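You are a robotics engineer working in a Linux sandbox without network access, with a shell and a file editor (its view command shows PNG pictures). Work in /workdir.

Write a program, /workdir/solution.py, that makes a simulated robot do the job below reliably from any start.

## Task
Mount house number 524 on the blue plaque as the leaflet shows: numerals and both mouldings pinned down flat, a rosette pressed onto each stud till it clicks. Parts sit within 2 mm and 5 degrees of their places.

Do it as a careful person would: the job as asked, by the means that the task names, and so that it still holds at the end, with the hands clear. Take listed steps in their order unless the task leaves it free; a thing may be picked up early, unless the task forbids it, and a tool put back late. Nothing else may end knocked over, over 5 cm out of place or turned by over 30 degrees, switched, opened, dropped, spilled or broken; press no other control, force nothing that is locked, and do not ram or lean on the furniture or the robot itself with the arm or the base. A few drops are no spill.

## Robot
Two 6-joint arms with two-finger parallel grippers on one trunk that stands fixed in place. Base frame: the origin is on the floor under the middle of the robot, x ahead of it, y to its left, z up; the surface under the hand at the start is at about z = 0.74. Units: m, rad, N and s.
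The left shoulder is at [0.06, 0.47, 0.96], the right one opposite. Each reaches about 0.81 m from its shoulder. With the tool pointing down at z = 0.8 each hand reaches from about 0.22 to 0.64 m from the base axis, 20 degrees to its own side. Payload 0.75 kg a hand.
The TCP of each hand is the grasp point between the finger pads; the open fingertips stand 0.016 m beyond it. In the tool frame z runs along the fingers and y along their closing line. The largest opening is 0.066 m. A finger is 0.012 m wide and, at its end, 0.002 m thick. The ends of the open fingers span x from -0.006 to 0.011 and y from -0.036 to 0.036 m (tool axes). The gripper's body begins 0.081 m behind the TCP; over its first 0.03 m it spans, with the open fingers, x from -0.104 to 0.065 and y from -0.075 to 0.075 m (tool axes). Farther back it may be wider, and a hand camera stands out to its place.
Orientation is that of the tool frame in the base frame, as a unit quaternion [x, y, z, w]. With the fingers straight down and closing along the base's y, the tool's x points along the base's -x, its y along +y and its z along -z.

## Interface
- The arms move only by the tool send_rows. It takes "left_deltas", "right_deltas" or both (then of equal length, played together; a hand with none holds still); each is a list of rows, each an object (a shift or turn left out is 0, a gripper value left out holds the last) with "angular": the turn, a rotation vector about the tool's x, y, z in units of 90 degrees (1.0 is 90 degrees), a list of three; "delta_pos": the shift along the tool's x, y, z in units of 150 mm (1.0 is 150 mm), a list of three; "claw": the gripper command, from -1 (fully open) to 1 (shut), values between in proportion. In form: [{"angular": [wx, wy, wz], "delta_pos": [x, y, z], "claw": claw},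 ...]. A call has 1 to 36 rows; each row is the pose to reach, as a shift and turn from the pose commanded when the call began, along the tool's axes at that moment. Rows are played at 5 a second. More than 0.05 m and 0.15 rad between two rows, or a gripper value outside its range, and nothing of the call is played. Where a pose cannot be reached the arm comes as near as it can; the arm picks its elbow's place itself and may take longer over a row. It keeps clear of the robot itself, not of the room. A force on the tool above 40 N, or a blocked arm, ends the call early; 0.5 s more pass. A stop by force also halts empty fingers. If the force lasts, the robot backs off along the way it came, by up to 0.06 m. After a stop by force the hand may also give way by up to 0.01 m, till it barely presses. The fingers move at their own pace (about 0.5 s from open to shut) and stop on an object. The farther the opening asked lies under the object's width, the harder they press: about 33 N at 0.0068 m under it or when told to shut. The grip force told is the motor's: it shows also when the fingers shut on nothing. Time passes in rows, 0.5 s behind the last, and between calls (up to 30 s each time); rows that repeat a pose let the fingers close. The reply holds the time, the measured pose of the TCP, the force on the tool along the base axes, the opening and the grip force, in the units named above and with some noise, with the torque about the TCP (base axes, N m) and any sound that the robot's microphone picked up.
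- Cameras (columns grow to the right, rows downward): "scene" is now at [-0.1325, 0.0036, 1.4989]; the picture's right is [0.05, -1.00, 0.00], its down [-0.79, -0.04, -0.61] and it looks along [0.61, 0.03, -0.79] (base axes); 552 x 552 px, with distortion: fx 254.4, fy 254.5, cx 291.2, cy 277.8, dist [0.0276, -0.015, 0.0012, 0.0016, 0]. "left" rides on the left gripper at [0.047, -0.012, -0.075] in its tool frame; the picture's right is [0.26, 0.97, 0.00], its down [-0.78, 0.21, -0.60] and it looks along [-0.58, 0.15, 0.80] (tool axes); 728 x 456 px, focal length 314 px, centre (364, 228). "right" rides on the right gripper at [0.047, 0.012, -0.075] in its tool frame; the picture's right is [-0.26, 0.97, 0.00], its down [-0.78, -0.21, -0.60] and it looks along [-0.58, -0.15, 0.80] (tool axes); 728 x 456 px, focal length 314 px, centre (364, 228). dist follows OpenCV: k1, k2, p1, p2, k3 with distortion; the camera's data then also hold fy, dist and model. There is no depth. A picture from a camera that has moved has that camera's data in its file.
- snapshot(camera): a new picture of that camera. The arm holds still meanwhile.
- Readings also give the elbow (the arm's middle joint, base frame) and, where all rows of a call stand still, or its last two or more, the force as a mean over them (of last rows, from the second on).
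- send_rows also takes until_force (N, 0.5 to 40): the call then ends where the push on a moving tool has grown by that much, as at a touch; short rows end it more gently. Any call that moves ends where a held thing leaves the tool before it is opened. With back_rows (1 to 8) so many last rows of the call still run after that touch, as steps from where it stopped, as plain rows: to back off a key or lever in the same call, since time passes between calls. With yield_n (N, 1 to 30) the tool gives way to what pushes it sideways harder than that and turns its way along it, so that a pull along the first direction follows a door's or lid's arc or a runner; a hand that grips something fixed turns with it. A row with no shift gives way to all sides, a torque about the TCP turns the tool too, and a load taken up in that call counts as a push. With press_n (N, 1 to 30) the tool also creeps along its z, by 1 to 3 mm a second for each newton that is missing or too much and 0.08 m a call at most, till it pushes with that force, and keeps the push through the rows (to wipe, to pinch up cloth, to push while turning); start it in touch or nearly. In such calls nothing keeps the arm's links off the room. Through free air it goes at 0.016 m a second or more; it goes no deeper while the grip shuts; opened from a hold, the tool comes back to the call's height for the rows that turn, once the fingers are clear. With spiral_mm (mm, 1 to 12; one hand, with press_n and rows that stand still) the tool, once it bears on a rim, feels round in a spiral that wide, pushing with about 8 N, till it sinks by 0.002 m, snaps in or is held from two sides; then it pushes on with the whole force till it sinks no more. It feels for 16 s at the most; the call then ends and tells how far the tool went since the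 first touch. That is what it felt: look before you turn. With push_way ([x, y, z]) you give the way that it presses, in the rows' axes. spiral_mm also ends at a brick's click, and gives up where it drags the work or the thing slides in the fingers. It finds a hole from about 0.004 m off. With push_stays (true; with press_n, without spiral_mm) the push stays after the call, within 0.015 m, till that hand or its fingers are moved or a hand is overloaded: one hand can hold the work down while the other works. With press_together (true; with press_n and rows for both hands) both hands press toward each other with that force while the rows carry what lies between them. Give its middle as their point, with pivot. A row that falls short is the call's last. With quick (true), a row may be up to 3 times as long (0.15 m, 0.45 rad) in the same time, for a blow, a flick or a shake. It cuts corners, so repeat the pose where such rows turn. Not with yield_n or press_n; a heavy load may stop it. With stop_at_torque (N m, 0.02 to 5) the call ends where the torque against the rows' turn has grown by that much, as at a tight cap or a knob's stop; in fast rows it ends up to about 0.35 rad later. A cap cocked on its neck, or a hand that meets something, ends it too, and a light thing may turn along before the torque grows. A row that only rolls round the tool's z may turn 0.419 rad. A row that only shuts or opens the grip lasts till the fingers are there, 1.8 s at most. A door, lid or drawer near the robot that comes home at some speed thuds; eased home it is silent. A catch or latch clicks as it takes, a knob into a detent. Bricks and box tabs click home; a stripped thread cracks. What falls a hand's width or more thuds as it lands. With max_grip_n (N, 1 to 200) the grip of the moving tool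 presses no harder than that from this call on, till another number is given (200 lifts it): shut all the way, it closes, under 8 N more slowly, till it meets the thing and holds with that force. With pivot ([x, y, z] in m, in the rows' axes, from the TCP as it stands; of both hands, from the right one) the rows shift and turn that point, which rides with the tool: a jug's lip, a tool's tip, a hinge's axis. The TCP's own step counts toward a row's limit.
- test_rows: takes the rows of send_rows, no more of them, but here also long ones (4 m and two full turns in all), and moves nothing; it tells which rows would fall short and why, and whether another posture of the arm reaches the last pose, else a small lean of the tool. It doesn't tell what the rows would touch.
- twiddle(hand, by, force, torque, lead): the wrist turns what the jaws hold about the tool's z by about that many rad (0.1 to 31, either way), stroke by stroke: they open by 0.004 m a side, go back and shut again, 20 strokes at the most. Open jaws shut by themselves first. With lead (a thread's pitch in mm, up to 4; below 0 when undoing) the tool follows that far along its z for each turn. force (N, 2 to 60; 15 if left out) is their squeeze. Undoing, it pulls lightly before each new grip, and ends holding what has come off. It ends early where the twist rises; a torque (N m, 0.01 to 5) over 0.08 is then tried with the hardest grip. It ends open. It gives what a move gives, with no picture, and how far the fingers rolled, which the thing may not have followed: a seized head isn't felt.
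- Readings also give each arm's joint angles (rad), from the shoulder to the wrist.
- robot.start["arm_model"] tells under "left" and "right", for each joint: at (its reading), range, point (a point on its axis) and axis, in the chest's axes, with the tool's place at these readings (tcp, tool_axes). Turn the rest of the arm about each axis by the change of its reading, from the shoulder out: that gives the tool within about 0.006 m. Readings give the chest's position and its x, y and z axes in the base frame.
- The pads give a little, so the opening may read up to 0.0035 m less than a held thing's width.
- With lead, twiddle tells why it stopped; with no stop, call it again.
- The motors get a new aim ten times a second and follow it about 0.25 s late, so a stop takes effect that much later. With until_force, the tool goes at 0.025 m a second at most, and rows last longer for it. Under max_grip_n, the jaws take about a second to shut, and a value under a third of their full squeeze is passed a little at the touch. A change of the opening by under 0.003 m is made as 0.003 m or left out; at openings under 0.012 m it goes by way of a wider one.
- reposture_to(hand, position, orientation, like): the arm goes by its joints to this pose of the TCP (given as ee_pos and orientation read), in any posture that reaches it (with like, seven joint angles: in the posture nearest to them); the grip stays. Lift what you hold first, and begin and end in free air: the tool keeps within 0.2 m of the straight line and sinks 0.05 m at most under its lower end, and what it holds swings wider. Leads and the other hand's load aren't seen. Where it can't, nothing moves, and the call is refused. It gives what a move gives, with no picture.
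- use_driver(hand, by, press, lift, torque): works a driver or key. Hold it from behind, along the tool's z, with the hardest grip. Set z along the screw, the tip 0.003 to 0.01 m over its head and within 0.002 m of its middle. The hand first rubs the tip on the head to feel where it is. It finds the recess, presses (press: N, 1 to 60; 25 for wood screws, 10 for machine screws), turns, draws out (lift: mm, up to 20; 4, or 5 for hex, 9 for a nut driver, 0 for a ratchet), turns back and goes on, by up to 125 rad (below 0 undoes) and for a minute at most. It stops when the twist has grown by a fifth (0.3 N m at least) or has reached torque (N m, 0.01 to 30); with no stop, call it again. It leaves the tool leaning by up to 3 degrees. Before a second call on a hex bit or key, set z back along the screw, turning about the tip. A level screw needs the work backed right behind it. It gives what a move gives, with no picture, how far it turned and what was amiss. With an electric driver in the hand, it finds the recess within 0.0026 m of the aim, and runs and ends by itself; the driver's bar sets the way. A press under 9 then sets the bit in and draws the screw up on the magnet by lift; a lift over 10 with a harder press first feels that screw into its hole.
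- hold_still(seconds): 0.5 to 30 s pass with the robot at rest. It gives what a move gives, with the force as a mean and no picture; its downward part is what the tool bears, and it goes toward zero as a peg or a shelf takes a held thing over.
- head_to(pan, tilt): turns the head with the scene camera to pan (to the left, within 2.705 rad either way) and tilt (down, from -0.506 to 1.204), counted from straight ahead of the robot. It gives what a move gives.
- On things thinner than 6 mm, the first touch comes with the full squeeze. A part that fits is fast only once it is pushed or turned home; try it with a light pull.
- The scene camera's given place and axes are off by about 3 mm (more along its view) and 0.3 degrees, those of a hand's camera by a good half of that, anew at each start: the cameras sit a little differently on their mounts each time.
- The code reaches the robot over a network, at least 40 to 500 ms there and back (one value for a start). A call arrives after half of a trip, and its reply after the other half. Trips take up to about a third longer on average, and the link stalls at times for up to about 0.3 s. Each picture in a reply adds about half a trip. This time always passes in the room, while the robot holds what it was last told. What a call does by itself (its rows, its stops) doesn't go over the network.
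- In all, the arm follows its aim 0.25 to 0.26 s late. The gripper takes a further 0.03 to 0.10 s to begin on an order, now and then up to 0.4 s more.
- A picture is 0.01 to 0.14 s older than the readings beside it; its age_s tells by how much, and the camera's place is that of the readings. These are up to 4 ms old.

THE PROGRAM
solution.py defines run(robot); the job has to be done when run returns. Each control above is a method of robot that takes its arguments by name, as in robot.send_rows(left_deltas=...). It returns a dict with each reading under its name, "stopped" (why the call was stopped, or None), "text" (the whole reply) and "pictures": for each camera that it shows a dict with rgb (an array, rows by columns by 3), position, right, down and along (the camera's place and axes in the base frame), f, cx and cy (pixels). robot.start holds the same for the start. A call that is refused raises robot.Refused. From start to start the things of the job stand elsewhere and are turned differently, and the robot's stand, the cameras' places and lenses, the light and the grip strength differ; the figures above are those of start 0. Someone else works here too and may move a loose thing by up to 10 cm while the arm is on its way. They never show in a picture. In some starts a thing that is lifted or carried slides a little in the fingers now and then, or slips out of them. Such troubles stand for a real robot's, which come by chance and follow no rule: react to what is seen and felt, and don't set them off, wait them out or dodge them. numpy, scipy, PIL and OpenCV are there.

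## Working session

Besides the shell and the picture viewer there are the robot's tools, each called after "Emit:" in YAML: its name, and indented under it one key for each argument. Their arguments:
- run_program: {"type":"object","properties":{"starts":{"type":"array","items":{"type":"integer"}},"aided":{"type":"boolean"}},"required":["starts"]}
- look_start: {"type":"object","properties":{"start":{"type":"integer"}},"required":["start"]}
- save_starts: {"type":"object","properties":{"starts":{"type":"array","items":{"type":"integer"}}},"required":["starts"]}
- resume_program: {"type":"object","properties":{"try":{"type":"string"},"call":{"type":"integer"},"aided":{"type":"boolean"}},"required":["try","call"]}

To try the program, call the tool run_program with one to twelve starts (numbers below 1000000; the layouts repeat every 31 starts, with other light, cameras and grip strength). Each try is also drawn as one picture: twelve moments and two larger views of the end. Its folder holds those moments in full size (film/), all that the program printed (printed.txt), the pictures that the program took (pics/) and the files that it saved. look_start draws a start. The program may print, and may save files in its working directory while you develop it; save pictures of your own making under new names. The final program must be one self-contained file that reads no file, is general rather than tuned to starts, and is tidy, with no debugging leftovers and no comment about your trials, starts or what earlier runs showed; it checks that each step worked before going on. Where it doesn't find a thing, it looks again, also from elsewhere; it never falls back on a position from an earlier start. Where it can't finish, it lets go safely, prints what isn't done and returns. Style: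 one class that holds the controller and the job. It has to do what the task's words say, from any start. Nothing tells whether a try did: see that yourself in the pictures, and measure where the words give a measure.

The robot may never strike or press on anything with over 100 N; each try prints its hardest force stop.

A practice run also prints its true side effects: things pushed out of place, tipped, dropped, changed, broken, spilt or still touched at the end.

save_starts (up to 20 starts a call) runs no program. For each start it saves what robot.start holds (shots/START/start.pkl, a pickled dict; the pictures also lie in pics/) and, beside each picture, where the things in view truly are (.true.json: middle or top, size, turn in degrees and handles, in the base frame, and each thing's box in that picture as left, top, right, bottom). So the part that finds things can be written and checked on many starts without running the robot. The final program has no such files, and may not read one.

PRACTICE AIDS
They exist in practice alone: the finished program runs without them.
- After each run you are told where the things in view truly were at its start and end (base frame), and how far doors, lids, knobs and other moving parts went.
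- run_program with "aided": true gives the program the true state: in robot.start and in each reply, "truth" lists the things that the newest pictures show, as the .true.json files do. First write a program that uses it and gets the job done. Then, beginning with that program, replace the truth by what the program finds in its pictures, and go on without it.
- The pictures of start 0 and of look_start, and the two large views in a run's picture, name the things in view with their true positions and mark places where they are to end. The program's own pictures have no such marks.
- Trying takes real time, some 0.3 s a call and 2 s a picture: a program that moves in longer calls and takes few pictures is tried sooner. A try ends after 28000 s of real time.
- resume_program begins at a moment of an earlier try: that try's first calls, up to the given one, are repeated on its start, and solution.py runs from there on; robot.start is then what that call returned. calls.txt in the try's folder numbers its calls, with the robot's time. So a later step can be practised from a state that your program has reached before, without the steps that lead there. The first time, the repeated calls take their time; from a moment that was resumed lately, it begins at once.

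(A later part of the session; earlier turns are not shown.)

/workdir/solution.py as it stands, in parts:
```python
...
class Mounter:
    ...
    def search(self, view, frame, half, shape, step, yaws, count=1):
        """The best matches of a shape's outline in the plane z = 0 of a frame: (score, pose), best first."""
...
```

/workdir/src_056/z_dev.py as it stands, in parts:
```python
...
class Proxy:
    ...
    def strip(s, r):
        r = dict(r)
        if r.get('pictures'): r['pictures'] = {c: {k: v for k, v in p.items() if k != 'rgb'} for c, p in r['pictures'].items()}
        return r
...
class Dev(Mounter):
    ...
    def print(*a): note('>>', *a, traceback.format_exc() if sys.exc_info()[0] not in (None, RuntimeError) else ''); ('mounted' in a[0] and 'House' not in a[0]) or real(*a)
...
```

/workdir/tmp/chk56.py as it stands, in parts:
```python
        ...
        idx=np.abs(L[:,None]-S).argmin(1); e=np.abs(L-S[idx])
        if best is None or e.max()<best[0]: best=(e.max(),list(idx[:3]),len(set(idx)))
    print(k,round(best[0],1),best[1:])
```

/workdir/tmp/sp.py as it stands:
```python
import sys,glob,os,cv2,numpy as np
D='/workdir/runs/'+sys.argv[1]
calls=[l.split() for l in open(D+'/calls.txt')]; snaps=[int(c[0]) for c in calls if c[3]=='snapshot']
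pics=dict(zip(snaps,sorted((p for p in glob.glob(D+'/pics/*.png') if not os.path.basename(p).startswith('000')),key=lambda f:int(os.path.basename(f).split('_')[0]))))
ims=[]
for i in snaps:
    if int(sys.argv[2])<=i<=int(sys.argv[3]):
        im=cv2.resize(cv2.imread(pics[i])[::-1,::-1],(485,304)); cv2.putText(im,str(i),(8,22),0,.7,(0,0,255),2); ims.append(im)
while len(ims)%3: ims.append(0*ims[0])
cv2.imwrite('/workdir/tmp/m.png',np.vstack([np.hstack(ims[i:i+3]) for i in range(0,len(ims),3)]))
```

View /workdir/tmp/m.png

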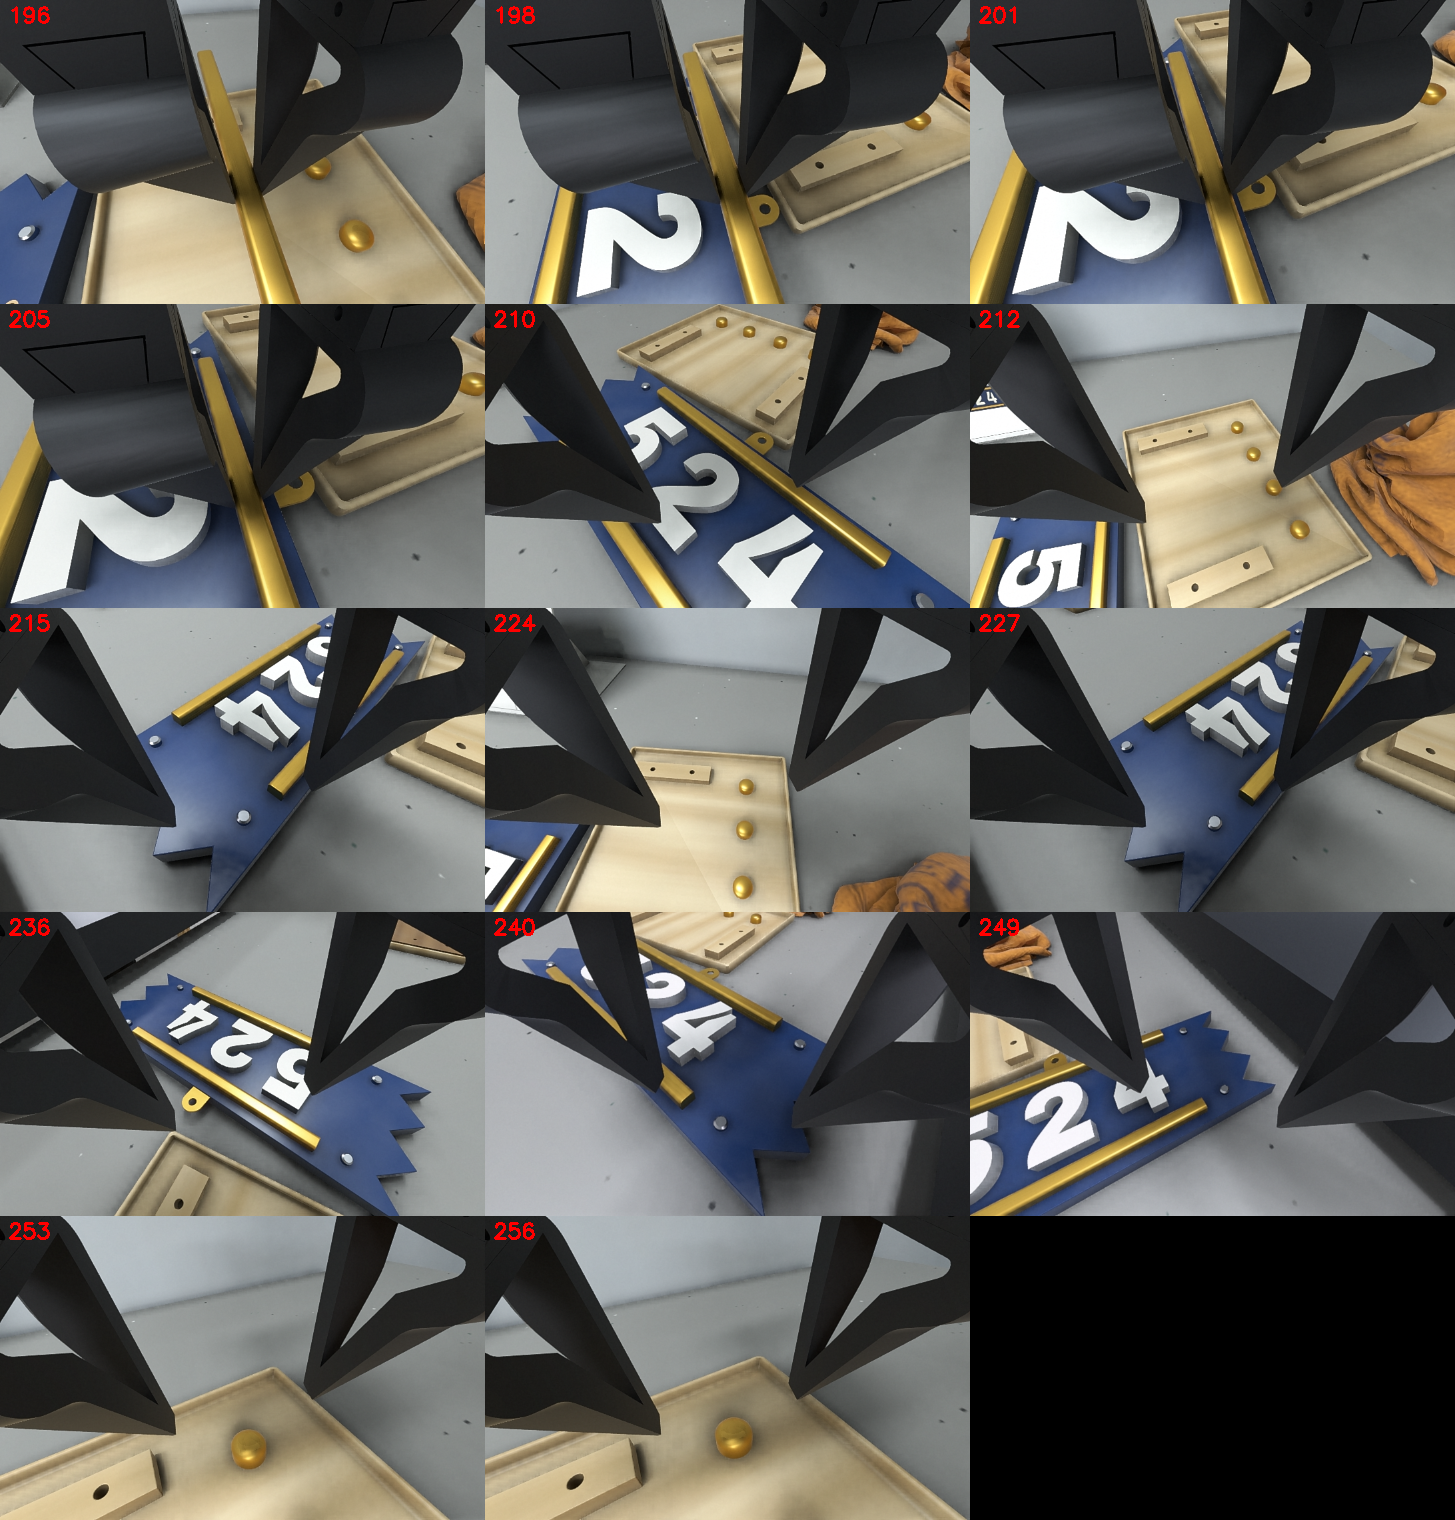

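Emit:
run_program:
  starts: [173,174,175,176,177,178,179,180,181,182,183,184]

```text
start 173: the program ran to its end; ended at 633 s after 343 calls; force stops 0; side effects: none; picture: runs/057_start173/film.png
truly, at the start (base frame, m): blue house plaque middle [0.453, -0.015, 0.752], turned -156.0 degrees; numeral five middle [0.623, 0.277, 0.755], turned -81.0 degrees; numeral two middle [0.508, 0.296, 0.755], turned -81.0 degrees; numeral four middle [0.599, 0.431, 0.755], turned -81.0 degrees; gold moulding middle [0.547, -0.321, 0.755], turned 13.0 degrees; gold moulding middle [0.56, -0.375, 0.755], turned 13.0 degrees; gold rosette middle [0.492, -0.468, 0.75], turned 103.0 degrees; gold rosette middle [0.549, -0.454, 0.75], turned 103.0 degrees; gold rosette middle [0.605, -0.441, 0.75], turned 103.0 degrees; gold rosette middle [0.662, -0.428, 0.75], turned 103.0 degrees; trim tray middle [0.563, -0.389, 0.747], turned -77.0 degrees; orange t-shirt middle [0.497, -0.64, 0.775], its own corners (two of the hem, then the upper outer ends) [[0.416, -0.635, 0.742], [0.492, -0.617, 0.741], [0.513, -0.738, 0.741], [0.436, -0.567, 0.743]], the middle of its top edge [0.589, -0.693, 0.742], 17% lying open; numeral three middle [0.496, 0.379, 0.755], turned -81.0 degrees
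truly, at the end (base frame, m): blue house plaque middle [0.41, -0.115, 0.752], turned -138.0 degrees; numeral five middle [0.455, -0.06, 0.76], turned -138.0 degrees; numeral two middle [0.402, -0.106, 0.76], turned -138.0 degrees; numeral four middle [0.35, -0.153, 0.76], turned -138.0 degrees; gold moulding middle [0.437, -0.144, 0.76], turned 42.0 degrees; gold moulding middle [0.369, -0.069, 0.76], turned 42.0 degrees; gold rosette middle [0.329, -0.234, 0.765], turned 155.0 degrees; gold rosette middle [0.268, -0.166, 0.765], turned 154.0 degrees; gold rosette middle [0.537, -0.047, 0.765], turned 155.0 degrees; gold rosette middle [0.476, 0.021, 0.765], turned 155.0 degrees; orange t-shirt middle [0.497, -0.64, 0.775], its own corners (two of the hem, then the upper outer ends) [[0.416, -0.635, 0.742], [0.492, -0.617, 0.741], [0.513, -0.738, 0.741], [0.436, -0.567, 0.743]], the middle of its top edge [0.589, -0.693, 0.742], 17% lying open; numeral three middle [0.496, 0.379, 0.755], turned -81.0 degrees; trim tray middle [0.563, -0.389, 0.747], turned -77.0 degrees; numeral tray middle [0.556, 0.346, 0.747], turned -81.0 degrees; numeral seven middle [0.611, 0.354, 0.755], turned -81.0 degrees
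numeral 5: mounted
numeral 2: mounted
numeral 4: mounted
lower moulding: mounted
upper moulding: mounted
lower left rosette: mounted
upper left rosette: mounted
lower right rosette: mounted
upper right rosette: mounted
House number 524 is mounted.

start 174: the program ran to its end; ended at 754 s after 384 calls; force stops 0; side effects: none; picture: runs/057_start174/film.png
truly, at the start (base frame, m): blue house plaque middle [0.481, -0.032, 0.752], turned 160.0 degrees; numeral five middle [0.598, 0.303, 0.755], turned -85.0 degrees; numeral two middle [0.485, 0.329, 0.755], turned -85.0 degrees; numeral four middle [0.584, 0.458, 0.755], turned -85.0 degrees; gold moulding middle [0.576, -0.275, 0.755], turned 5.0 degrees; gold moulding middle [0.581, -0.33, 0.755], turned 5.0 degrees; gold rosette middle [0.501, -0.412, 0.75], turned 95.0 degrees; gold rosette middle [0.559, -0.407, 0.75], turned 95.0 degrees; gold rosette middle [0.617, -0.402, 0.75], turned 95.0 degrees; gold rosette middle [0.674, -0.397, 0.75], turned 95.0 degrees; trim tray middle [0.582, -0.345, 0.747], turned -85.0 degrees
truly, at the end (base frame, m): blue house plaque middle [0.344, -0.045, 0.752], turned 114.0 degrees; numeral five middle [0.384, -0.104, 0.76], turned 114.0 degrees; numeral two middle [0.355, -0.04, 0.76], turned 114.0 degrees; numeral four middle [0.327, 0.024, 0.76], turned 114.0 degrees; gold moulding middle [0.402, -0.019, 0.76], turned 114.0 degrees; gold moulding middle [0.309, -0.061, 0.76], turned 114.0 degrees; gold rosette middle [0.37, -0.187, 0.765], turned 128.0 degrees; gold rosette middle [0.454, -0.149, 0.765], turned 128.0 degrees; gold rosette middle [0.256, 0.069, 0.765], turned -180.0 degrees; gold rosette middle [0.34, 0.107,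 0.765], turned 158.0 degrees; orange t-shirt middle [0.497, -0.59, 0.775], its own corners (two of the hem, then the upper outer ends) [[0.417, -0.585, 0.742], [0.492, -0.567, 0.741], [0.514, -0.688, 0.741], [0.437, -0.517, 0.743]], the middle of its top edge [0.589, -0.642, 0.742], 17% lying open; numeral three middle [0.478, 0.412, 0.755], turned -85.0 degrees; numeral tray middle [0.536, 0.376, 0.747], turned -85.0 degrees; numeral seven middle [0.591, 0.381, 0.755], turned -85.0 degrees; trim tray middle [0.582, -0.344, 0.747], turned -85.0 degrees
numeral 5: mounted
numeral 2: mounted
numeral 4: mounted
lower moulding: mounted
upper moulding: mounted
lower right rosette: mounted
upper right rosette: mounted
lower left rosette: mounted
upper left rosette: mounted
House number 524 is mounted.

start 175: the program ran to its end; ended at 800 s after 411 calls; force stops 0; side effects: none; picture: runs/057_start175/film.png
truly, at the start (base frame, m): blue house plaque middle [0.446, -0.101, 0.752], turned 174.0 degrees; numeral five middle [0.615, 0.22, 0.755], turned -77.0 degrees; numeral two middle [0.499, 0.231, 0.755], turned -77.0 degrees; numeral four middle [0.581, 0.372, 0.755], turned -77.0 degrees; gold moulding middle [0.579, -0.308, 0.755], turned 5.0 degrees; gold moulding middle [0.584, -0.363, 0.755], turned 5.0 degrees; gold rosette middle [0.504, -0.445, 0.75], turned 95.0 degrees; gold rosette middle [0.562, -0.44, 0.75], turned 95.0 degrees; gold rosette middle [0.619, -0.435, 0.75], turned 95.0 degrees; gold rosette middle [0.677, -0.43, 0.75], turned 95.0 degrees; trim tray middle [0.585, -0.378, 0.747], turned -85.0 degrees; orange t-shirt middle [0.497, -0.64, 0.775], its own corners (two of the hem, then the upper outer ends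) [[0.416, -0.635, 0.742], [0.492, -0.617, 0.741], [0.513, -0.738, 0.741], [0.436, -0.567, 0.743]], the middle of its top edge [0.589, -0.693, 0.742], 17% lying open; numeral three middle [0.481, 0.313, 0.755], turned -77.0 degrees; numeral tray middle [0.544, 0.284, 0.747], turned -77.0 degrees; numeral seven middle [0.598, 0.296, 0.755], turned -77.0 degrees
truly, at the end (base frame, m): blue house plaque middle [0.361, -0.071, 0.752], turned 114.0 degrees; numeral five middle [0.401, -0.13, 0.76], turned 114.0 degrees; numeral two middle [0.372, -0.066, 0.76], turned 114.0 degrees; numeral four middle [0.343, -0.002, 0.76], turned 114.0 degrees; gold moulding middle [0.419, -0.045, 0.76], turned 114.0 degrees; gold moulding middle [0.326, -0.087, 0.76], turned 114.0 degrees; gold rosette middle [0.388, -0.212, 0.765], turned 158.0 degrees; gold rosette middle [0.472, -0.175, 0.765], turned 127.0 degrees; gold rosette middle [0.273, 0.043, 0.765], turned 128.0 degrees; gold rosette middle [0.357, 0.081, 0.765], turned 158.0 degrees; orange t-shirt middle [0.497, -0.64, 0.775], its own corners (two of the hem, then the upper outer ends) [[0.416, -0.635, 0.742], [0.492, -0.617, 0.741], [0.513, -0.738, 0.741], [0.436, -0.567, 0.743]], the middle of its top edge [0.589, -0.693, 0.742], 17% lying open; numeral three middle [0.481, 0.313, 0.755], turned -78.0 degrees; trim tray middle [0.586, -0.377, 0.747], turned -85.0 degrees; numeral tray middle [0.544, 0.284, 0.747], turned -77.0 degrees; numeral seven middle [0.598, 0.296, 0.755], turned -78.0 degrees
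numeral 5: mounted
numeral 2: mounted
numeral 4: mounted
lower moulding: mounted
upper moulding: mounted
lower right rosette: mounted
upper right rosette: mounted
lower left rosette: mounted
upper left rosette: mounted
House number 524 is mounted.

start 176: the program ran to its end; ended at 692 s after 354 calls; force stops 0; side effects: none; picture: runs/057_start176/film.png
truly, at the start (base frame, m): blue house plaque middle [0.551, -0.019, 0.752], turned -93.0 degrees; numeral five middle [0.564, 0.229, 0.755], turned -90.0 degrees; numeral two middle [0.453, 0.264, 0.755], turned -90.0 degrees; numeral four middle [0.563, 0.385, 0.755], turned -90.0 degrees; gold moulding middle [0.547, -0.325, 0.755], turned 10.0 degrees; gold moulding middle [0.557, -0.379, 0.755], turned 10.0 degrees; gold rosette middle [0.484, -0.468, 0.75], turned 100.0 degrees; gold rosette middle [0.541, -0.458, 0.75], turned 100.0 degrees; gold rosette middle [0.598, -0.448, 0.75], turned 100.0 degrees; gold rosette middle [0.655, -0.438, 0.75], turned 100.0 degrees; trim tray middle [0.559, -0.394, 0.747], turned -80.0 degrees; numeral tray middle [0.508, 0.306, 0.747], turned -90.0 degrees; numeral three middle [0.453, 0.348, 0.755], turned -90.0 degrees; numeral seven middle [0.563, 0.307, 0.755], turned -90.0 degrees
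truly, at the end (base frame, m): blue house plaque middle [0.418, -0.126, 0.752], turned -119.0 degrees; numeral five middle [0.441, -0.059, 0.76], turned -119.0 degrees; numeral two middle [0.407, -0.12, 0.76], turned -119.0 degrees; numeral four middle [0.373, -0.181, 0.76], turned -119.0 degrees; gold moulding middle [0.363, -0.095, 0.76], turned 61.0 degrees; gold moulding middle [0.452, -0.145, 0.76], turned 61.0 degrees; gold rosette middle [0.299, -0.22, 0.765], turned 109.0 degrees; gold rosette middle [0.379, -0.265, 0.765], turned 144.0 degrees; gold rosette middle [0.516, -0.02, 0.765], turned 140.0 degrees; gold rosette middle [0.435, 0.025, 0.765], turned 174.0 degrees; orange t-shirt middle [0.497, -0.64, 0.775], its own corners (two of the hem, then the upper outer ends) [[0.416, -0.635, 0.742], [0.492, -0.617, 0.741], [0.513, -0.738, 0.741], [0.436, -0.567, 0.743]], the middle of its top edge [0.589, -0.693, 0.742], 17% lying open; numeral three middle [0.453, 0.348, 0.755], turned -90.0 degrees; trim tray middle [0.559, -0.395, 0.747], turned -80.0 degrees; numeral tray middle [0.508, 0.306, 0.747], turned -90.0 degrees; numeral seven middle [0.563, 0.307, 0.755], turned -90.0 degrees
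numeral 5: mounted
numeral 2: mounted
numeral 4: mounted
lower moulding: mounted
upper moulding: stopped in row 10 (right hand): the held thing left the tool; the commanded pose is now the measured one; trying again
upper moulding: mounted
lower left rosette: mounted
upper left rosette: mounted
upper right rosette: mounted
lower right rosette: mounted
House number 524 is mounted.

start 177: the program ran to its end; ended at 698 s after 365 calls; force stops 0; side effects: none; picture: runs/057_start177/film.png
truly, at the start (base frame, m): blue house plaque middle [0.477, 0.017, 0.752], turned -158.0 degrees; numeral five middle [0.585, 0.253, 0.755], turned -97.0 degrees; numeral two middle [0.48, 0.302, 0.755], turned -97.0 degrees; numeral four middle [0.604, 0.407, 0.755], turned -97.0 degrees; gold moulding middle [0.585, -0.305, 0.755], turned 1.0 degrees; gold moulding middle [0.586, -0.36, 0.755], turned 1.0 degrees; gold rosette middle [0.501, -0.437, 0.75], turned 91.0 degrees; gold rosette middle [0.559, -0.436, 0.75], turned 91.0 degrees; gold rosette middle [0.617, -0.434, 0.75], turned 91.0 degrees; gold rosette middle [0.675, -0.433, 0.75], turned 91.0 degrees; trim tray middle [0.586, -0.375, 0.747], turned -89.0 degrees; numeral tray middle [0.54, 0.337, 0.747], turned -97.0 degrees; numeral three middle [0.49, 0.385, 0.755], turned -97.0 degrees
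truly, at the end (base frame, m): blue house plaque middle [0.424, -0.15, 0.752], turned -121.0 degrees; numeral five middle [0.45, -0.084, 0.76], turned -120.0 degrees; numeral two middle [0.414, -0.144, 0.76], turned -121.0 degrees; numeral four middle [0.378, -0.204, 0.76], turned -120.0 degrees; gold moulding middle [0.37, -0.118, 0.76], turned 59.0 degrees; gold moulding middle [0.458, -0.17, 0.76], turned 60.0 degrees; gold rosette middle [0.303, -0.242, 0.765], turned -142.0 degrees; gold rosette middle [0.382, -0.288, 0.765], turned 98.0 degrees; gold rosette middle [0.446, -0.001, 0.765], turned -147.0 degrees; orange t-shirt middle [0.497, -0.64, 0.775], its own corners (two of the hem, then the upper outer ends) [[0.416, -0.635, 0.742], [0.492, -0.617, 0.741], [0.513, -0.738, 0.741], [0.436, -0.567, 0.743]], the middle of its top edge [0.589, -0.693, 0.742], 17% lying open; numeral three middle [0.49, 0.385, 0.755], turned -97.0 degrees; numeral tray middle [0.54, 0.337, 0.747], turned -97.0 degrees; trim tray middle [0.586, -0.375, 0.747], turned -89.0 degrees; numeral seven middle [0.594, 0.331, 0.755], turned -97.0 degrees
numeral 5: mounted
numeral 2: mounted
numeral 4: mounted
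lower moulding: mounted
upper moulding: mounted
upper left rosette: mounted
lower left rosette: not seated; trying again
lower left rosette: mounted
upper right rosette: mounted
lower right rosette: mounted
House number 524 is mounted.

start 178: the program ran to its end; ended at 753 s after 370 calls; force stops 0; side effects: none; picture: runs/057_start178/film.png
truly, at the start (base frame, m): blue house plaque middle [0.486, -0.064, 0.752], turned 177.0 degrees; numeral five middle [0.554, 0.254, 0.755], turned -105.0 degrees; numeral two middle [0.457, 0.318, 0.755], turned -105.0 degrees; numeral four middle [0.595, 0.404, 0.755], turned -105.0 degrees; gold moulding middle [0.559, -0.311, 0.755], turned 9.0 degrees; gold moulding middle [0.568, -0.366, 0.755], turned 9.0 degrees; gold rosette middle [0.493, -0.453, 0.75], turned 99.0 degrees; gold rosette middle [0.55, -0.444, 0.75], turned 99.0 degrees; gold rosette middle [0.607, -0.436, 0.75], turned 99.0 degrees; gold rosette middle [0.665, -0.427, 0.75], turned 99.0 degrees; trim tray middle [0.57, -0.381, 0.747], turned -81.0 degrees; orange t-shirt middle [0.497, -0.64, 0.775], its own corners (two of the hem, then the upper outer ends) [[0.416, -0.635, 0.742], [0.492, -0.617, 0.741], [0.513, -0.738, 0.741], [0.436, -0.567, 0.743]], the middle of its top edge [0.589, -0.693, 0.742], 17% lying open; numeral tray middle [0.522, 0.344, 0.747], turned -105.0 degrees; numeral seven middle [0.575, 0.329, 0.755], turned -105.0 degrees; numeral three middle [0.48, 0.399, 0.755], turned -105.0 degrees
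truly, at the end (base frame, m): blue house plaque middle [0.411, -0.16, 0.752], turned -175.0 degrees; numeral five middle [0.479, -0.142, 0.76], turned -174.0 degrees; numeral two middle [0.409, -0.148, 0.76], turned -175.0 degrees; numeral four middle [0.34, -0.155, 0.76], turned -175.0 degrees; gold moulding middle [0.404, -0.098, 0.76], turned 5.0 degrees; gold moulding middle [0.414, -0.199, 0.76], turned 5.0 degrees; gold rosette middle [0.266, -0.116, 0.765], turned 141.0 degrees; gold rosette middle [0.553, -0.181, 0.765], turned 111.0 degrees; gold rosette middle [0.274, -0.207, 0.765], turned 82.0 degrees; orange t-shirt middle [0.497, -0.64, 0.775], its own corners (two of the hem, then the upper outer ends) [[0.416, -0.635, 0.742], [0.492, -0.617, 0.741], [0.513, -0.738, 0.741], [0.436, -0.567, 0.743]], the middle of its top edge [0.589, -0.693, 0.742], 17% lying open; numeral three middle [0.48, 0.399, 0.755], turned -105.0 degrees; trim tray middle [0.567, -0.384, 0.747], turned -82.0 degrees; numeral tray middle [0.522, 0.344, 0.747], turned -105.0 degrees; numeral seven middle [0.575, 0.329, 0.755], turned -105.0 degrees
numeral 5: mounted
numeral 2: mounted
numeral 4: mounted
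lower moulding: mounted
upper moulding: mounted
lower left rosette: mounted
upper left rosette: mounted
lower right rosette: mounted
upper right rosette: mounted
House number 524 is mounted.

start 179: the program ran to its end; ended at 619 s after 351 calls; force stops 0; side effects: none; picture: runs/057_start179/film.png
truly, at the start (base frame, m): blue house plaque middle [0.568, 0.031, 0.752], turned -92.0 degrees; numeral five middle [0.615, 0.308, 0.755], turned -80.0 degrees; numeral two middle [0.5, 0.324, 0.755], turned -80.0 degrees; numeral four middle [0.588, 0.462, 0.755], turned -80.0 degrees; gold moulding middle [0.606, -0.281, 0.755], turned -10.0 degrees; gold moulding middle [0.596, -0.335, 0.755], turned -10.0 degrees; gold rosette middle [0.554, -0.403, 0.75], turned 80.0 degrees; gold rosette middle [0.611, -0.414, 0.75], turned 80.0 degrees; orange t-shirt middle [0.497, -0.59, 0.775], its own corners (two of the hem, then the upper outer ends) [[0.417, -0.585, 0.742], [0.492, -0.567, 0.741], [0.514, -0.688, 0.741], [0.437, -0.517, 0.743]], the middle of its top edge [0.589, -0.642, 0.742], 17% lying open; numeral three middle [0.486, 0.407, 0.755], turned -80.0 degrees; numeral tray middle [0.547, 0.375, 0.747], turned -80.0 degrees
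truly, at the end (base frame, m): blue house plaque middle [0.367, -0.09, 0.752], turned -86.0 degrees; numeral five middle [0.35, -0.022, 0.76], turned -85.0 degrees; numeral two middle [0.355, -0.091, 0.76], turned -86.0 degrees; numeral four middle [0.361, -0.161, 0.76], turned -85.0 degrees; gold moulding middle [0.406, -0.087, 0.76], turned 94.0 degrees; gold moulding middle [0.305, -0.095, 0.76], turned 95.0 degrees; gold rosette middle [0.321, -0.235, 0.765], turned -88.0 degrees; gold rosette middle [0.412, -0.227, 0.765], turned 93.0 degrees; gold rosette middle [0.299, 0.045, 0.765], turned 144.0 degrees; gold rosette middle [0.39, 0.052, 0.765], turned 144.0 degrees; orange t-shirt middle [0.497, -0.59, 0.775], its own corners (two of the hem, then the upper outer ends) [[0.417, -0.585, 0.742], [0.492, -0.567, 0.741], [0.514, -0.688, 0.741], [0.437, -0.517, 0.743]], the middle of its top edge [0.589, -0.642, 0.742], 17% lying open; numeral three middle [0.486, 0.407, 0.755], turned -80.0 degrees; numeral tray middle [0.547, 0.375, 0.747], turned -80.0 degrees; numeral seven middle [0.601, 0.385, 0.755], turned -80.0 degrees; trim tray middle [0.594, -0.35, 0.747], turned -101.0 degrees
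numeral 5: mounted
numeral 2: mounted
numeral 4: mounted
upper moulding: mounted
lower moulding: mounted
upper left rosette: mounted
lower left rosette: mounted
upper right rosette: mounted
lower right rosette: mounted
House number 524 is mounted.

start 180: the program ran to its end; ended at 724 s after 411 calls; force stops 0; side effects: none; picture: runs/057_start180/film.png
truly, at the start (base frame, m): blue house plaque middle [0.46, 0.041, 0.752], turned 150.0 degrees; numeral five middle [0.597, 0.273, 0.755], turned -87.0 degrees; numeral two middle [0.485, 0.302, 0.755], turned -87.0 degrees; numeral four middle [0.588, 0.428, 0.755], turned -87.0 degrees; gold moulding middle [0.562, -0.311, 0.755], turned -4.0 degrees; gold moulding middle [0.559, -0.366, 0.755], turned -4.0 degrees; gold rosette middle [0.466, -0.434, 0.75], turned 86.0 degrees; gold rosette middle [0.524, -0.438, 0.75], turned 86.0 degrees; gold rosette middle [0.582, -0.443, 0.75], turned 86.0 degrees; gold rosette middle [0.64, -0.447, 0.75], turned 86.0 degrees; numeral tray middle [0.538, 0.347, 0.747], turned -87.0 degrees; trim tray middle [0.557, -0.381, 0.747], turned -94.0 degrees; numeral three middle [0.48, 0.386, 0.755], turned -87.0 degrees; numeral seven middle [0.593, 0.35, 0.755], turned -87.0 degrees
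truly, at the end (base frame, m): blue house plaque middle [0.417, -0.126, 0.752], turned 175.0 degrees; numeral five middle [0.488, -0.121, 0.76], turned 175.0 degrees; numeral two middle [0.418, -0.114, 0.76], turned 175.0 degrees; numeral four middle [0.348, -0.108, 0.76], turned 175.0 degrees; gold moulding middle [0.422, -0.064, 0.76], turned -5.0 degrees; gold moulding middle [0.414, -0.165, 0.76], turned -5.0 degrees; gold rosette middle [0.275, -0.148, 0.765], turned 152.0 degrees; gold rosette middle [0.283, -0.056, 0.765], turned 67.0 degrees; orange t-shirt middle [0.497, -0.64, 0.775], its own corners (two of the hem, then the upper outer ends) [[0.417, -0.635, 0.742], [0.492, -0.617, 0.741], [0.514, -0.738, 0.741], [0.437, -0.567, 0.743]], the middle of its top edge [0.589, -0.692, 0.742], 17% lying open; numeral three middle [0.48, 0.386, 0.755], turned -87.0 degrees; trim tray middle [0.558, -0.381, 0.747], turned -94.0 degrees; numeral tray middle [0.538, 0.347, 0.747], turned -87.0 degrees; numeral seven middle [0.593, 0.35, 0.755], turned -87.0 degrees
numeral 5: mounted
numeral 2: stopped in row 7 (left hand): the held thing left the tool; the commanded pose is now the measured one; trying again
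numeral 2: mounted
numeral 4: mounted
lower moulding: mounted
upper moulding: mounted
lower left rosette: mounted
upper left rosette: mounted
lower right rosette: mounted
upper right rosette: mounted
House number 524 is mounted.

start 181: the program ran to its end; ended at 708 s after 341 calls; force stops 0; side effects: none; picture: runs/057_start181/film.png
truly, at the start (base frame, m): blue house plaque middle [0.493, 0.089, 0.752], turned -161.0 degrees; numeral five middle [0.641, 0.354, 0.755], turned -66.0 degrees; numeral two middle [0.525, 0.342, 0.755], turned -66.0 degrees; numeral four middle [0.576, 0.497, 0.755], turned -66.0 degrees; gold moulding middle [0.619, -0.17, 0.755], turned 6.0 degrees; gold moulding middle [0.625, -0.224, 0.755], turned 6.0 degrees; gold rosette middle [0.546, -0.308, 0.75], turned 96.0 degrees; gold rosette middle [0.604, -0.302, 0.75], turned 96.0 degrees; gold rosette middle [0.661, -0.296, 0.75], turned 96.0 degrees; gold rosette middle [0.719, -0.29, 0.75], turned 96.0 degrees; orange t-shirt middle [0.547, -0.49, 0.775], its own corners (two of the hem, then the upper outer ends) [[0.466, -0.485, 0.742], [0.542, -0.467, 0.741], [0.563, -0.588, 0.741], [0.486, -0.417, 0.743]], the middle of its top edge [0.639, -0.543, 0.742], 17% lying open; numeral three middle [0.491, 0.418, 0.755], turned -66.0 degrees; numeral tray middle [0.558, 0.403, 0.747], turned -66.0 degrees
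truly, at the end (base frame, m): blue house plaque middle [0.412, -0.096, 0.752], turned -145.0 degrees; numeral five middle [0.463, -0.047, 0.76], turned -145.0 degrees; numeral two middle [0.406, -0.086, 0.76], turned -145.0 degrees; numeral four middle [0.348, -0.126, 0.76], turned -145.0 degrees; gold moulding middle [0.377, -0.044, 0.76], turned 35.0 degrees; gold moulding middle [0.435, -0.128, 0.76], turned 35.0 degrees; gold rosette middle [0.317, -0.204, 0.765], turned 109.0 degrees; gold rosette middle [0.264, -0.128, 0.765], turned -101.0 degrees; gold rosette middle [0.547, -0.045, 0.765], turned 139.0 degrees; gold rosette middle [0.495, 0.031, 0.765], turned 139.0 degrees; orange t-shirt middle [0.547, -0.49, 0.775], its own corners (two of the hem, then the upper outer ends) [[0.466, -0.485, 0.742], [0.542, -0.467, 0.741], [0.563, -0.588, 0.741], [0.486, -0.417, 0.743]], the middle of its top edge [0.639, -0.543, 0.742], 17% lying open; numeral three middle [0.491, 0.418, 0.755], turned -66.0 degrees; numeral tray middle [0.558, 0.403, 0.747], turned -66.0 degrees; numeral seven middle [0.608, 0.426, 0.755], turned -66.0 degrees; trim tray middle [0.626, -0.239, 0.747], turned -84.0 degrees
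numeral 5: mounted
numeral 2: mounted
numeral 4: mounted
lower moulding: mounted
upper moulding: mounted
lower left rosette: mounted
upper left rosette: mounted
lower right rosette: mounted
upper right rosette: mounted
House number 524 is mounted.

start 182: the program ran to its end; ended at 762 s after 363 calls; force stops 0; side effects: none; picture: runs/057_start182/film.png
truly, at the start (base frame, m): blue house plaque middle [0.493, 0.054, 0.752], turned 19.0 degrees; numeral five middle [0.592, 0.322, 0.755], turned -111.0 degrees; numeral two middle [0.502, 0.395, 0.755], turned -111.0 degrees; numeral four middle [0.648, 0.468, 0.755], turned -111.0 degrees; gold moulding middle [0.599, -0.281, 0.755], turned 2.0 degrees; gold moulding middle [0.601, -0.336, 0.755], turned 2.0 degrees; gold rosette middle [0.517, -0.414, 0.75], turned 92.0 degrees; gold rosette middle [0.633, -0.41, 0.75], turned 92.0 degrees; gold rosette middle [0.69, -0.408, 0.75], turned 92.0 degrees; trim tray middle [0.601, -0.351, 0.747], turned -88.0 degrees; orange t-shirt middle [0.547, -0.59, 0.775], its own corners (two of the hem, then the upper outer ends) [[0.466, -0.585, 0.742], [0.542, -0.567, 0.741], [0.563, -0.688, 0.741], [0.486, -0.517, 0.743]], the middle of its top edge [0.639, -0.643, 0.742], 17% lying open
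truly, at the end (base frame, m): blue house plaque middle [0.35, -0.073, 0.752], turned 83.0 degrees; numeral five middle [0.353, -0.144, 0.76], turned 83.0 degrees; numeral two middle [0.362, -0.075, 0.76], turned 83.0 degrees; numeral four middle [0.37, -0.005, 0.76], turned 83.0 degrees; gold moulding middle [0.311, -0.068, 0.76], turned 83.0 degrees; gold moulding middle [0.412, -0.082, 0.76], turned 83.0 degrees; gold rosette middle [0.39, -0.22, 0.765], turned 93.0 degrees; gold rosette middle [0.299, -0.208, 0.765], turned -27.0 degrees; gold rosette middle [0.333, 0.07, 0.765], turned 145.0 degrees; gold rosette middle [0.425, 0.058, 0.765], turned 145.0 degrees; orange t-shirt middle [0.547, -0.59, 0.775], its own corners (two of the hem, then the upper outer ends) [[0.466, -0.585, 0.742], [0.542, -0.567, 0.741], [0.563, -0.688, 0.741], [0.486, -0.517, 0.743]], the middle of its top edge [0.639, -0.643, 0.742], 17% lying open; numeral three middle [0.532, 0.474, 0.755], turned -111.0 degrees; numeral tray middle [0.569, 0.415, 0.747], turned -111.0 degrees; numeral seven middle [0.62, 0.395, 0.755], turned -111.0 degrees; trim tray middle [0.601, -0.351, 0.747], turned -88.0 degrees
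numeral 5: mounted
numeral 2: mounted
numeral 4: mounted
upper moulding: mounted
lower moulding: mounted
lower right rosette: mounted
upper right rosette: mounted
lower left rosette: mounted
upper left rosette: mounted
House number 524 is mounted.

start 183: the program ran to its end; ended at 671 s after 358 calls; force stops 0; side effects: none; picture: runs/057_start183/film.png
truly, at the start (base frame, m): blue house plaque middle [0.502, -0.047, 0.752], turned 179.0 degrees; numeral five middle [0.579, 0.245, 0.755], turned -88.0 degrees; numeral two middle [0.468, 0.276, 0.755], turned -88.0 degrees; numeral four middle [0.574, 0.4, 0.755], turned -88.0 degrees; gold moulding middle [0.574, -0.311, 0.755], turned 2.0 degrees; gold moulding middle [0.576, -0.366, 0.755], turned 2.0 degrees; gold rosette middle [0.492, -0.445, 0.75], turned 92.0 degrees; gold rosette middle [0.55, -0.442, 0.75], turned 92.0 degrees; gold rosette middle [0.608, -0.44, 0.75], turned 92.0 degrees; gold rosette middle [0.666, -0.438, 0.75], turned 92.0 degrees; trim tray middle [0.576, -0.381, 0.747], turned -88.0 degrees; orange t-shirt middle [0.497, -0.64, 0.775], its own corners (two of the hem, then the upper outer ends) [[0.416, -0.635, 0.742], [0.492, -0.617, 0.741], [0.513, -0.738, 0.741], [0.436, -0.567, 0.743]], the middle of its top edge [0.589, -0.693, 0.742], 17% lying open; numeral tray middle [0.522, 0.32, 0.747], turned -88.0 degrees; numeral three middle [0.465, 0.36, 0.755], turned -88.0 degrees; numeral seven middle [0.577, 0.323, 0.755], turned -88.0 degrees
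truly, at the end (base frame, m): blue house plaque middle [0.414, -0.123, 0.752], turned -179.0 degrees; numeral five middle [0.484, -0.11, 0.76], turned -179.0 degrees; numeral two middle [0.414, -0.111, 0.76], turned -179.0 degrees; numeral four middle [0.344, -0.112, 0.76], turned -179.0 degrees; gold moulding middle [0.413, -0.06, 0.76], turned 1.0 degrees; gold moulding middle [0.415, -0.162, 0.76], turned 1.0 degrees; gold rosette middle [0.275, -0.16, 0.765], turned 161.0 degrees; gold rosette middle [0.273, -0.068, 0.765], turned 163.0 degrees; gold rosette middle [0.555, -0.155, 0.765], turned 132.0 degrees; gold rosette middle [0.553, -0.063, 0.765], turned 124.0 degrees; orange t-shirt middle [0.497, -0.64, 0.775], its own corners (two of the hem, then the upper outer ends) [[0.416, -0.635, 0.742], [0.492, -0.617, 0.741], [0.513, -0.738, 0.741], [0.436, -0.567, 0.743]], the middle of its top edge [0.589, -0.693, 0.742], 17% lying open; numeral three middle [0.465, 0.36, 0.755], turned -88.0 degrees; trim tray middle [0.576, -0.381, 0.747], turned -88.0 degrees; numeral tray middle [0.522, 0.32, 0.747], turned -88.0 degrees; numeral seven middle [0.577, 0.323, 0.755], turned -88.0 degrees
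numeral 5: mounted
numeral 2: mounted
numeral 4: mounted
lower moulding: mounted
upper moulding: mounted
lower left rosette: mounted
upper left rosette: mounted
lower right rosette: mounted
upper right rosette: mounted
House number 524 is mounted.

start 184: the program ran to its end; ended at 601 s after 342 calls; force stops 0; side effects: none; picture: runs/057_start184/film.png
truly, at the start (base frame, m): blue house plaque middle [0.467, -0.07, 0.752], turned -32.0 degrees; numeral five middle [0.538, 0.203, 0.755], turned -114.0 degrees; numeral two middle [0.452, 0.281, 0.755], turned -114.0 degrees; numeral four middle [0.601, 0.346, 0.755], turned -114.0 degrees; gold moulding middle [0.597, -0.366, 0.755], turned -6.0 degrees; gold moulding middle [0.591, -0.42, 0.755], turned -6.0 degrees; gold rosette middle [0.497, -0.486, 0.75], turned 84.0 degrees; gold rosette middle [0.555, -0.492, 0.75], turned 84.0 degrees; gold rosette middle [0.613, -0.498, 0.75], turned 84.0 degrees; gold rosette middle [0.67, -0.504, 0.75], turned 84.0 degrees; trim tray middle [0.59, -0.435, 0.747], turned -96.0 degrees; numeral tray middle [0.519, 0.297, 0.747], turned -114.0 degrees; numeral seven middle [0.569, 0.275, 0.755], turned -114.0 degrees; numeral three middle [0.486, 0.357, 0.755], turned -114.0 degrees; orange t-shirt middle [0.497, -0.69, 0.775], its own corners (two of the hem, then the upper outer ends) [[0.416, -0.685, 0.742], [0.492, -0.667, 0.741], [0.513, -0.788, 0.741], [0.436, -0.617, 0.743]], the middle of its top edge [0.589, -0.743, 0.742], 17% lying open
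truly, at the end (base frame, m): blue house plaque middle [0.417, -0.087, 0.752], turned -59.0 degrees; numeral five middle [0.372, -0.033, 0.76], turned -59.0 degrees; numeral two middle [0.407, -0.093, 0.76], turned -59.0 degrees; numeral four middle [0.443, -0.153, 0.76], turned -59.0 degrees; gold moulding middle [0.451, -0.067, 0.76], turned 121.0 degrees; gold moulding middle [0.364, -0.119, 0.76], turned 121.0 degrees; gold rosette middle [0.439, -0.237, 0.765], turned 123.0 degrees; gold rosette middle [0.296, 0.004, 0.765], turned 154.0 degrees; gold rosette middle [0.518, -0.19, 0.765], turned 124.0 degrees; gold rosette middle [0.375, 0.051, 0.765], turned 154.0 degrees; orange t-shirt middle [0.497, -0.69, 0.775], its own corners (two of the hem, then the upper outer ends) [[0.416, -0.685, 0.742], [0.492, -0.667, 0.741], [0.513, -0.788, 0.741], [0.436, -0.617, 0.743]], the middle of its top edge [0.589, -0.743, 0.742], 17% lying open; numeral three middle [0.486, 0.357, 0.755], turned -114.0 degrees; trim tray middle [0.59, -0.436, 0.747], turned -96.0 degrees; numeral tray middle [0.519, 0.297, 0.747], turned -114.0 degrees; numeral seven middle [0.569, 0.275, 0.755], turned -114.0 degrees
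numeral 5: mounted
numeral 2: mounted
numeral 4: mounted
upper moulding: mounted
lower moulding: mounted
upper left rosette: mounted
upper right rosette: mounted
lower left rosette: mounted
lower right rosette: mounted
House number 524 is mounted.
```

```bash
cd /workdir; python3 - <<'EOF'
import ast,re,collections
src=open('solution.py').read(); t=ast.parse(src)
print('classes',[n.name for n in ast.walk(t) if isinstance(n,ast.ClassDef)],'lines',src.count('\n'),'max',max(map(len,src.splitlines())))
words=collections.Counter(re.findall(r'[A-Za-z_]\w*',src))
defs=[n.name for n in ast.walk(t) if isinstance(n,ast.FunctionDef)]+[x.id for n in t.body if isinstance(n,ast.Assign) for tg in n.targets for x in ast.walk(tg) if isinstance(x,ast.Name)]
print('unused',[d for d in defs if words[d]<2])
print([l for l in src.splitlines() if re.search(r'\bopen\(|pickle|truth|imwrite|trial|start \d|TODO|debug',l)])
print([l.strip() for l in src.splitlines() if 'print(' in l or l.startswith(('import','from'))])
EOF
sed -n 1,30p solution.py; cmp solution.py src_056/solution_final.txt && echo unchanged
```

```text
classes ['Mounter'] lines 1855 max 130
unused ['run', '__init__']
[]
['from types import SimpleNamespace', 'import cv2', 'import numpy as np', 'from scipy import fft, ndimage', 'from scipy.spatial.transform import Rotation', 'print(f"{step.name}: mounted")', 'print(f"{step.name}: not seated; trying again")', 'print(f"{step.name}: {trouble}; trying again")', 'print(f"The {arm.hand} hand could not be cleared: {trouble}")', 'print(f"Stopped: {trouble}")', 'print("Not done: " + ", ".join(missing) if missing else "House number 524 is mounted.")']
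"""Mounts house number 524 on the blue plaque: three numerals, two mouldings, four rosettes.

The arms read their own pose only roughly, so every reach ends on what the hand's camera sees. The plaque, whose
shape is known, also serves to learn each arm's errors. Where a place on it is out of easy reach, the plaque is first
drawn nearer by one of its studs.
"""
from types import SimpleNamespace

import cv2
import numpy as np
from scipy import fft, ndimage
from scipy.spatial.transform import Rotation

MM = 1e-3
DEG = np.pi / 180


def pose(position=(0, 0, 0), turn=(0, 0, 0)):
    """Rigid pose from a position and a rotation vector or matrix."""
    out = np.eye(4)
    turn = np.array(turn, float)
    out[:3, :3] = turn if turn.ndim == 2 else cv2.Rodrigues(turn)[0]
    out[:3, 3] = position
    return out


def flat(x, y, z, yaw):
    """Level pose, or an array of them."""
    x, y, z, yaw = np.broadcast_arrays(x, y, z, yaw)
    out = np.tile(np.eye(4), x.shape + (1, 1))
unchanged
```

```bash
cd /workdir; python3 - <<'EOF'
import re
s=open('tmp/chk56.py').read()
new='''E={173:(410,-115,-138,[(455,-60),(402,-106),(350,-153),(437,-144),(369,-69),(329,-234),(268,-166),(537,-47),(476,21)]),
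174:(344,-45,114,[(384,-104),(355,-40),(327,24),(402,-19),(309,-61),(370,-187),(454,-149),(256,69),(340,107)]),
175:(361,-71,114,[(401,-130),(372,-66),(343,-2),(419,-45),(326,-87),(388,-212),(472,-175),(273,43),(357,81)]),
176:(418,-126,-119,[(441,-59),(407,-120),(373,-181),(363,-95),(452,-145),(299,-220),(379,-265),(516,-20),(435,25)]),
177:(424,-150,-121,[(450,-84),(414,-144),(378,-204),(370,-118),(458,-170),(303,-242),(382,-288),(446,-1)]),
178:(411,-160,-175,[(479,-142),(409,-148),(340,-155),(404,-98),(414,-199),(266,-116),(553,-181),(274,-207)]),
179:(367,-90,-86,[(350,-22),(355,-91),(361,-161),(406,-87),(305,-95),(321,-235),(412,-227),(299,45),(390,52)]),
180:(417,-126,175,[(488,-121),(418,-114),(348,-108),(422,-64),(414,-165),(275,-148),(283,-56)]),
181:(412,-96,-145,[(463,-47),(406,-86),(348,-126),(377,-44),(435,-128),(317,-204),(264,-128),(547,-45),(495,31)]),
182:(350,-73,83,[(353,-144),(362,-75),(370,-5),(311,-68),(412,-82),(390,-220),(299,-208),(333,70),(425,58)]),
183:(414,-123,-179,[(484,-110),(414,-111),(344,-112),(413,-60),(415,-162),(275,-160),(273,-68),(555,-155),(553,-63)]),
184:(417,-87,-59,[(372,-33),(407,-93),(443,-153),(451,-67),(364,-119),(439,-237),(296,4),(518,-190),(375,51)])}
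'''
exec('import numpy as np\n'+new+s[s.index('S=np'):].replace('list(idx[:3])','idx[:3].tolist()'))
EOF
python3 - <<'EOF'
import glob,os,cv2,numpy as np
ims=[]
for s in (177,178,180):
    fs=sorted(glob.glob(f'/workdir/runs/057_start{s}/pics/*right.png'),key=lambda f:int(os.path.basename(f).split('_')[0]))
    for f in fs[-2:]:
        im=cv2.imread(f)[::-1,::-1].copy(); cv2.putText(im,f'{s} {os.path.basename(f)}',(8,22),0,.7,(0,0,255),2); ims.append(im)
cv2.imwrite('/workdir/tmp/m2.png',np.vstack([np.hstack(ims[i:i+2]) for i in range(0,len(ims),2)]))
EOF
python3 tmp/sp.py 057_start177 245 300
```

```text
173 0.9 ([0, 1, 2], 9)
174 1.1 ([0, 1, 2], 9)
175 1.4 ([0, 1, 2], 9)
176 1.1 ([0, 1, 2], 9)
177 0.8 ([0, 1, 2], 8)
178 1.1 ([0, 1, 2], 8)
179 1.0 ([0, 1, 2], 9)
180 0.6 ([0, 1, 2], 7)
181 0.8 ([0, 1, 2], 9)
182 1.1 ([0, 1, 2], 9)
183 0.6 ([0, 1, 2], 9)
184 0.7 ([0, 1, 2], 9)
```

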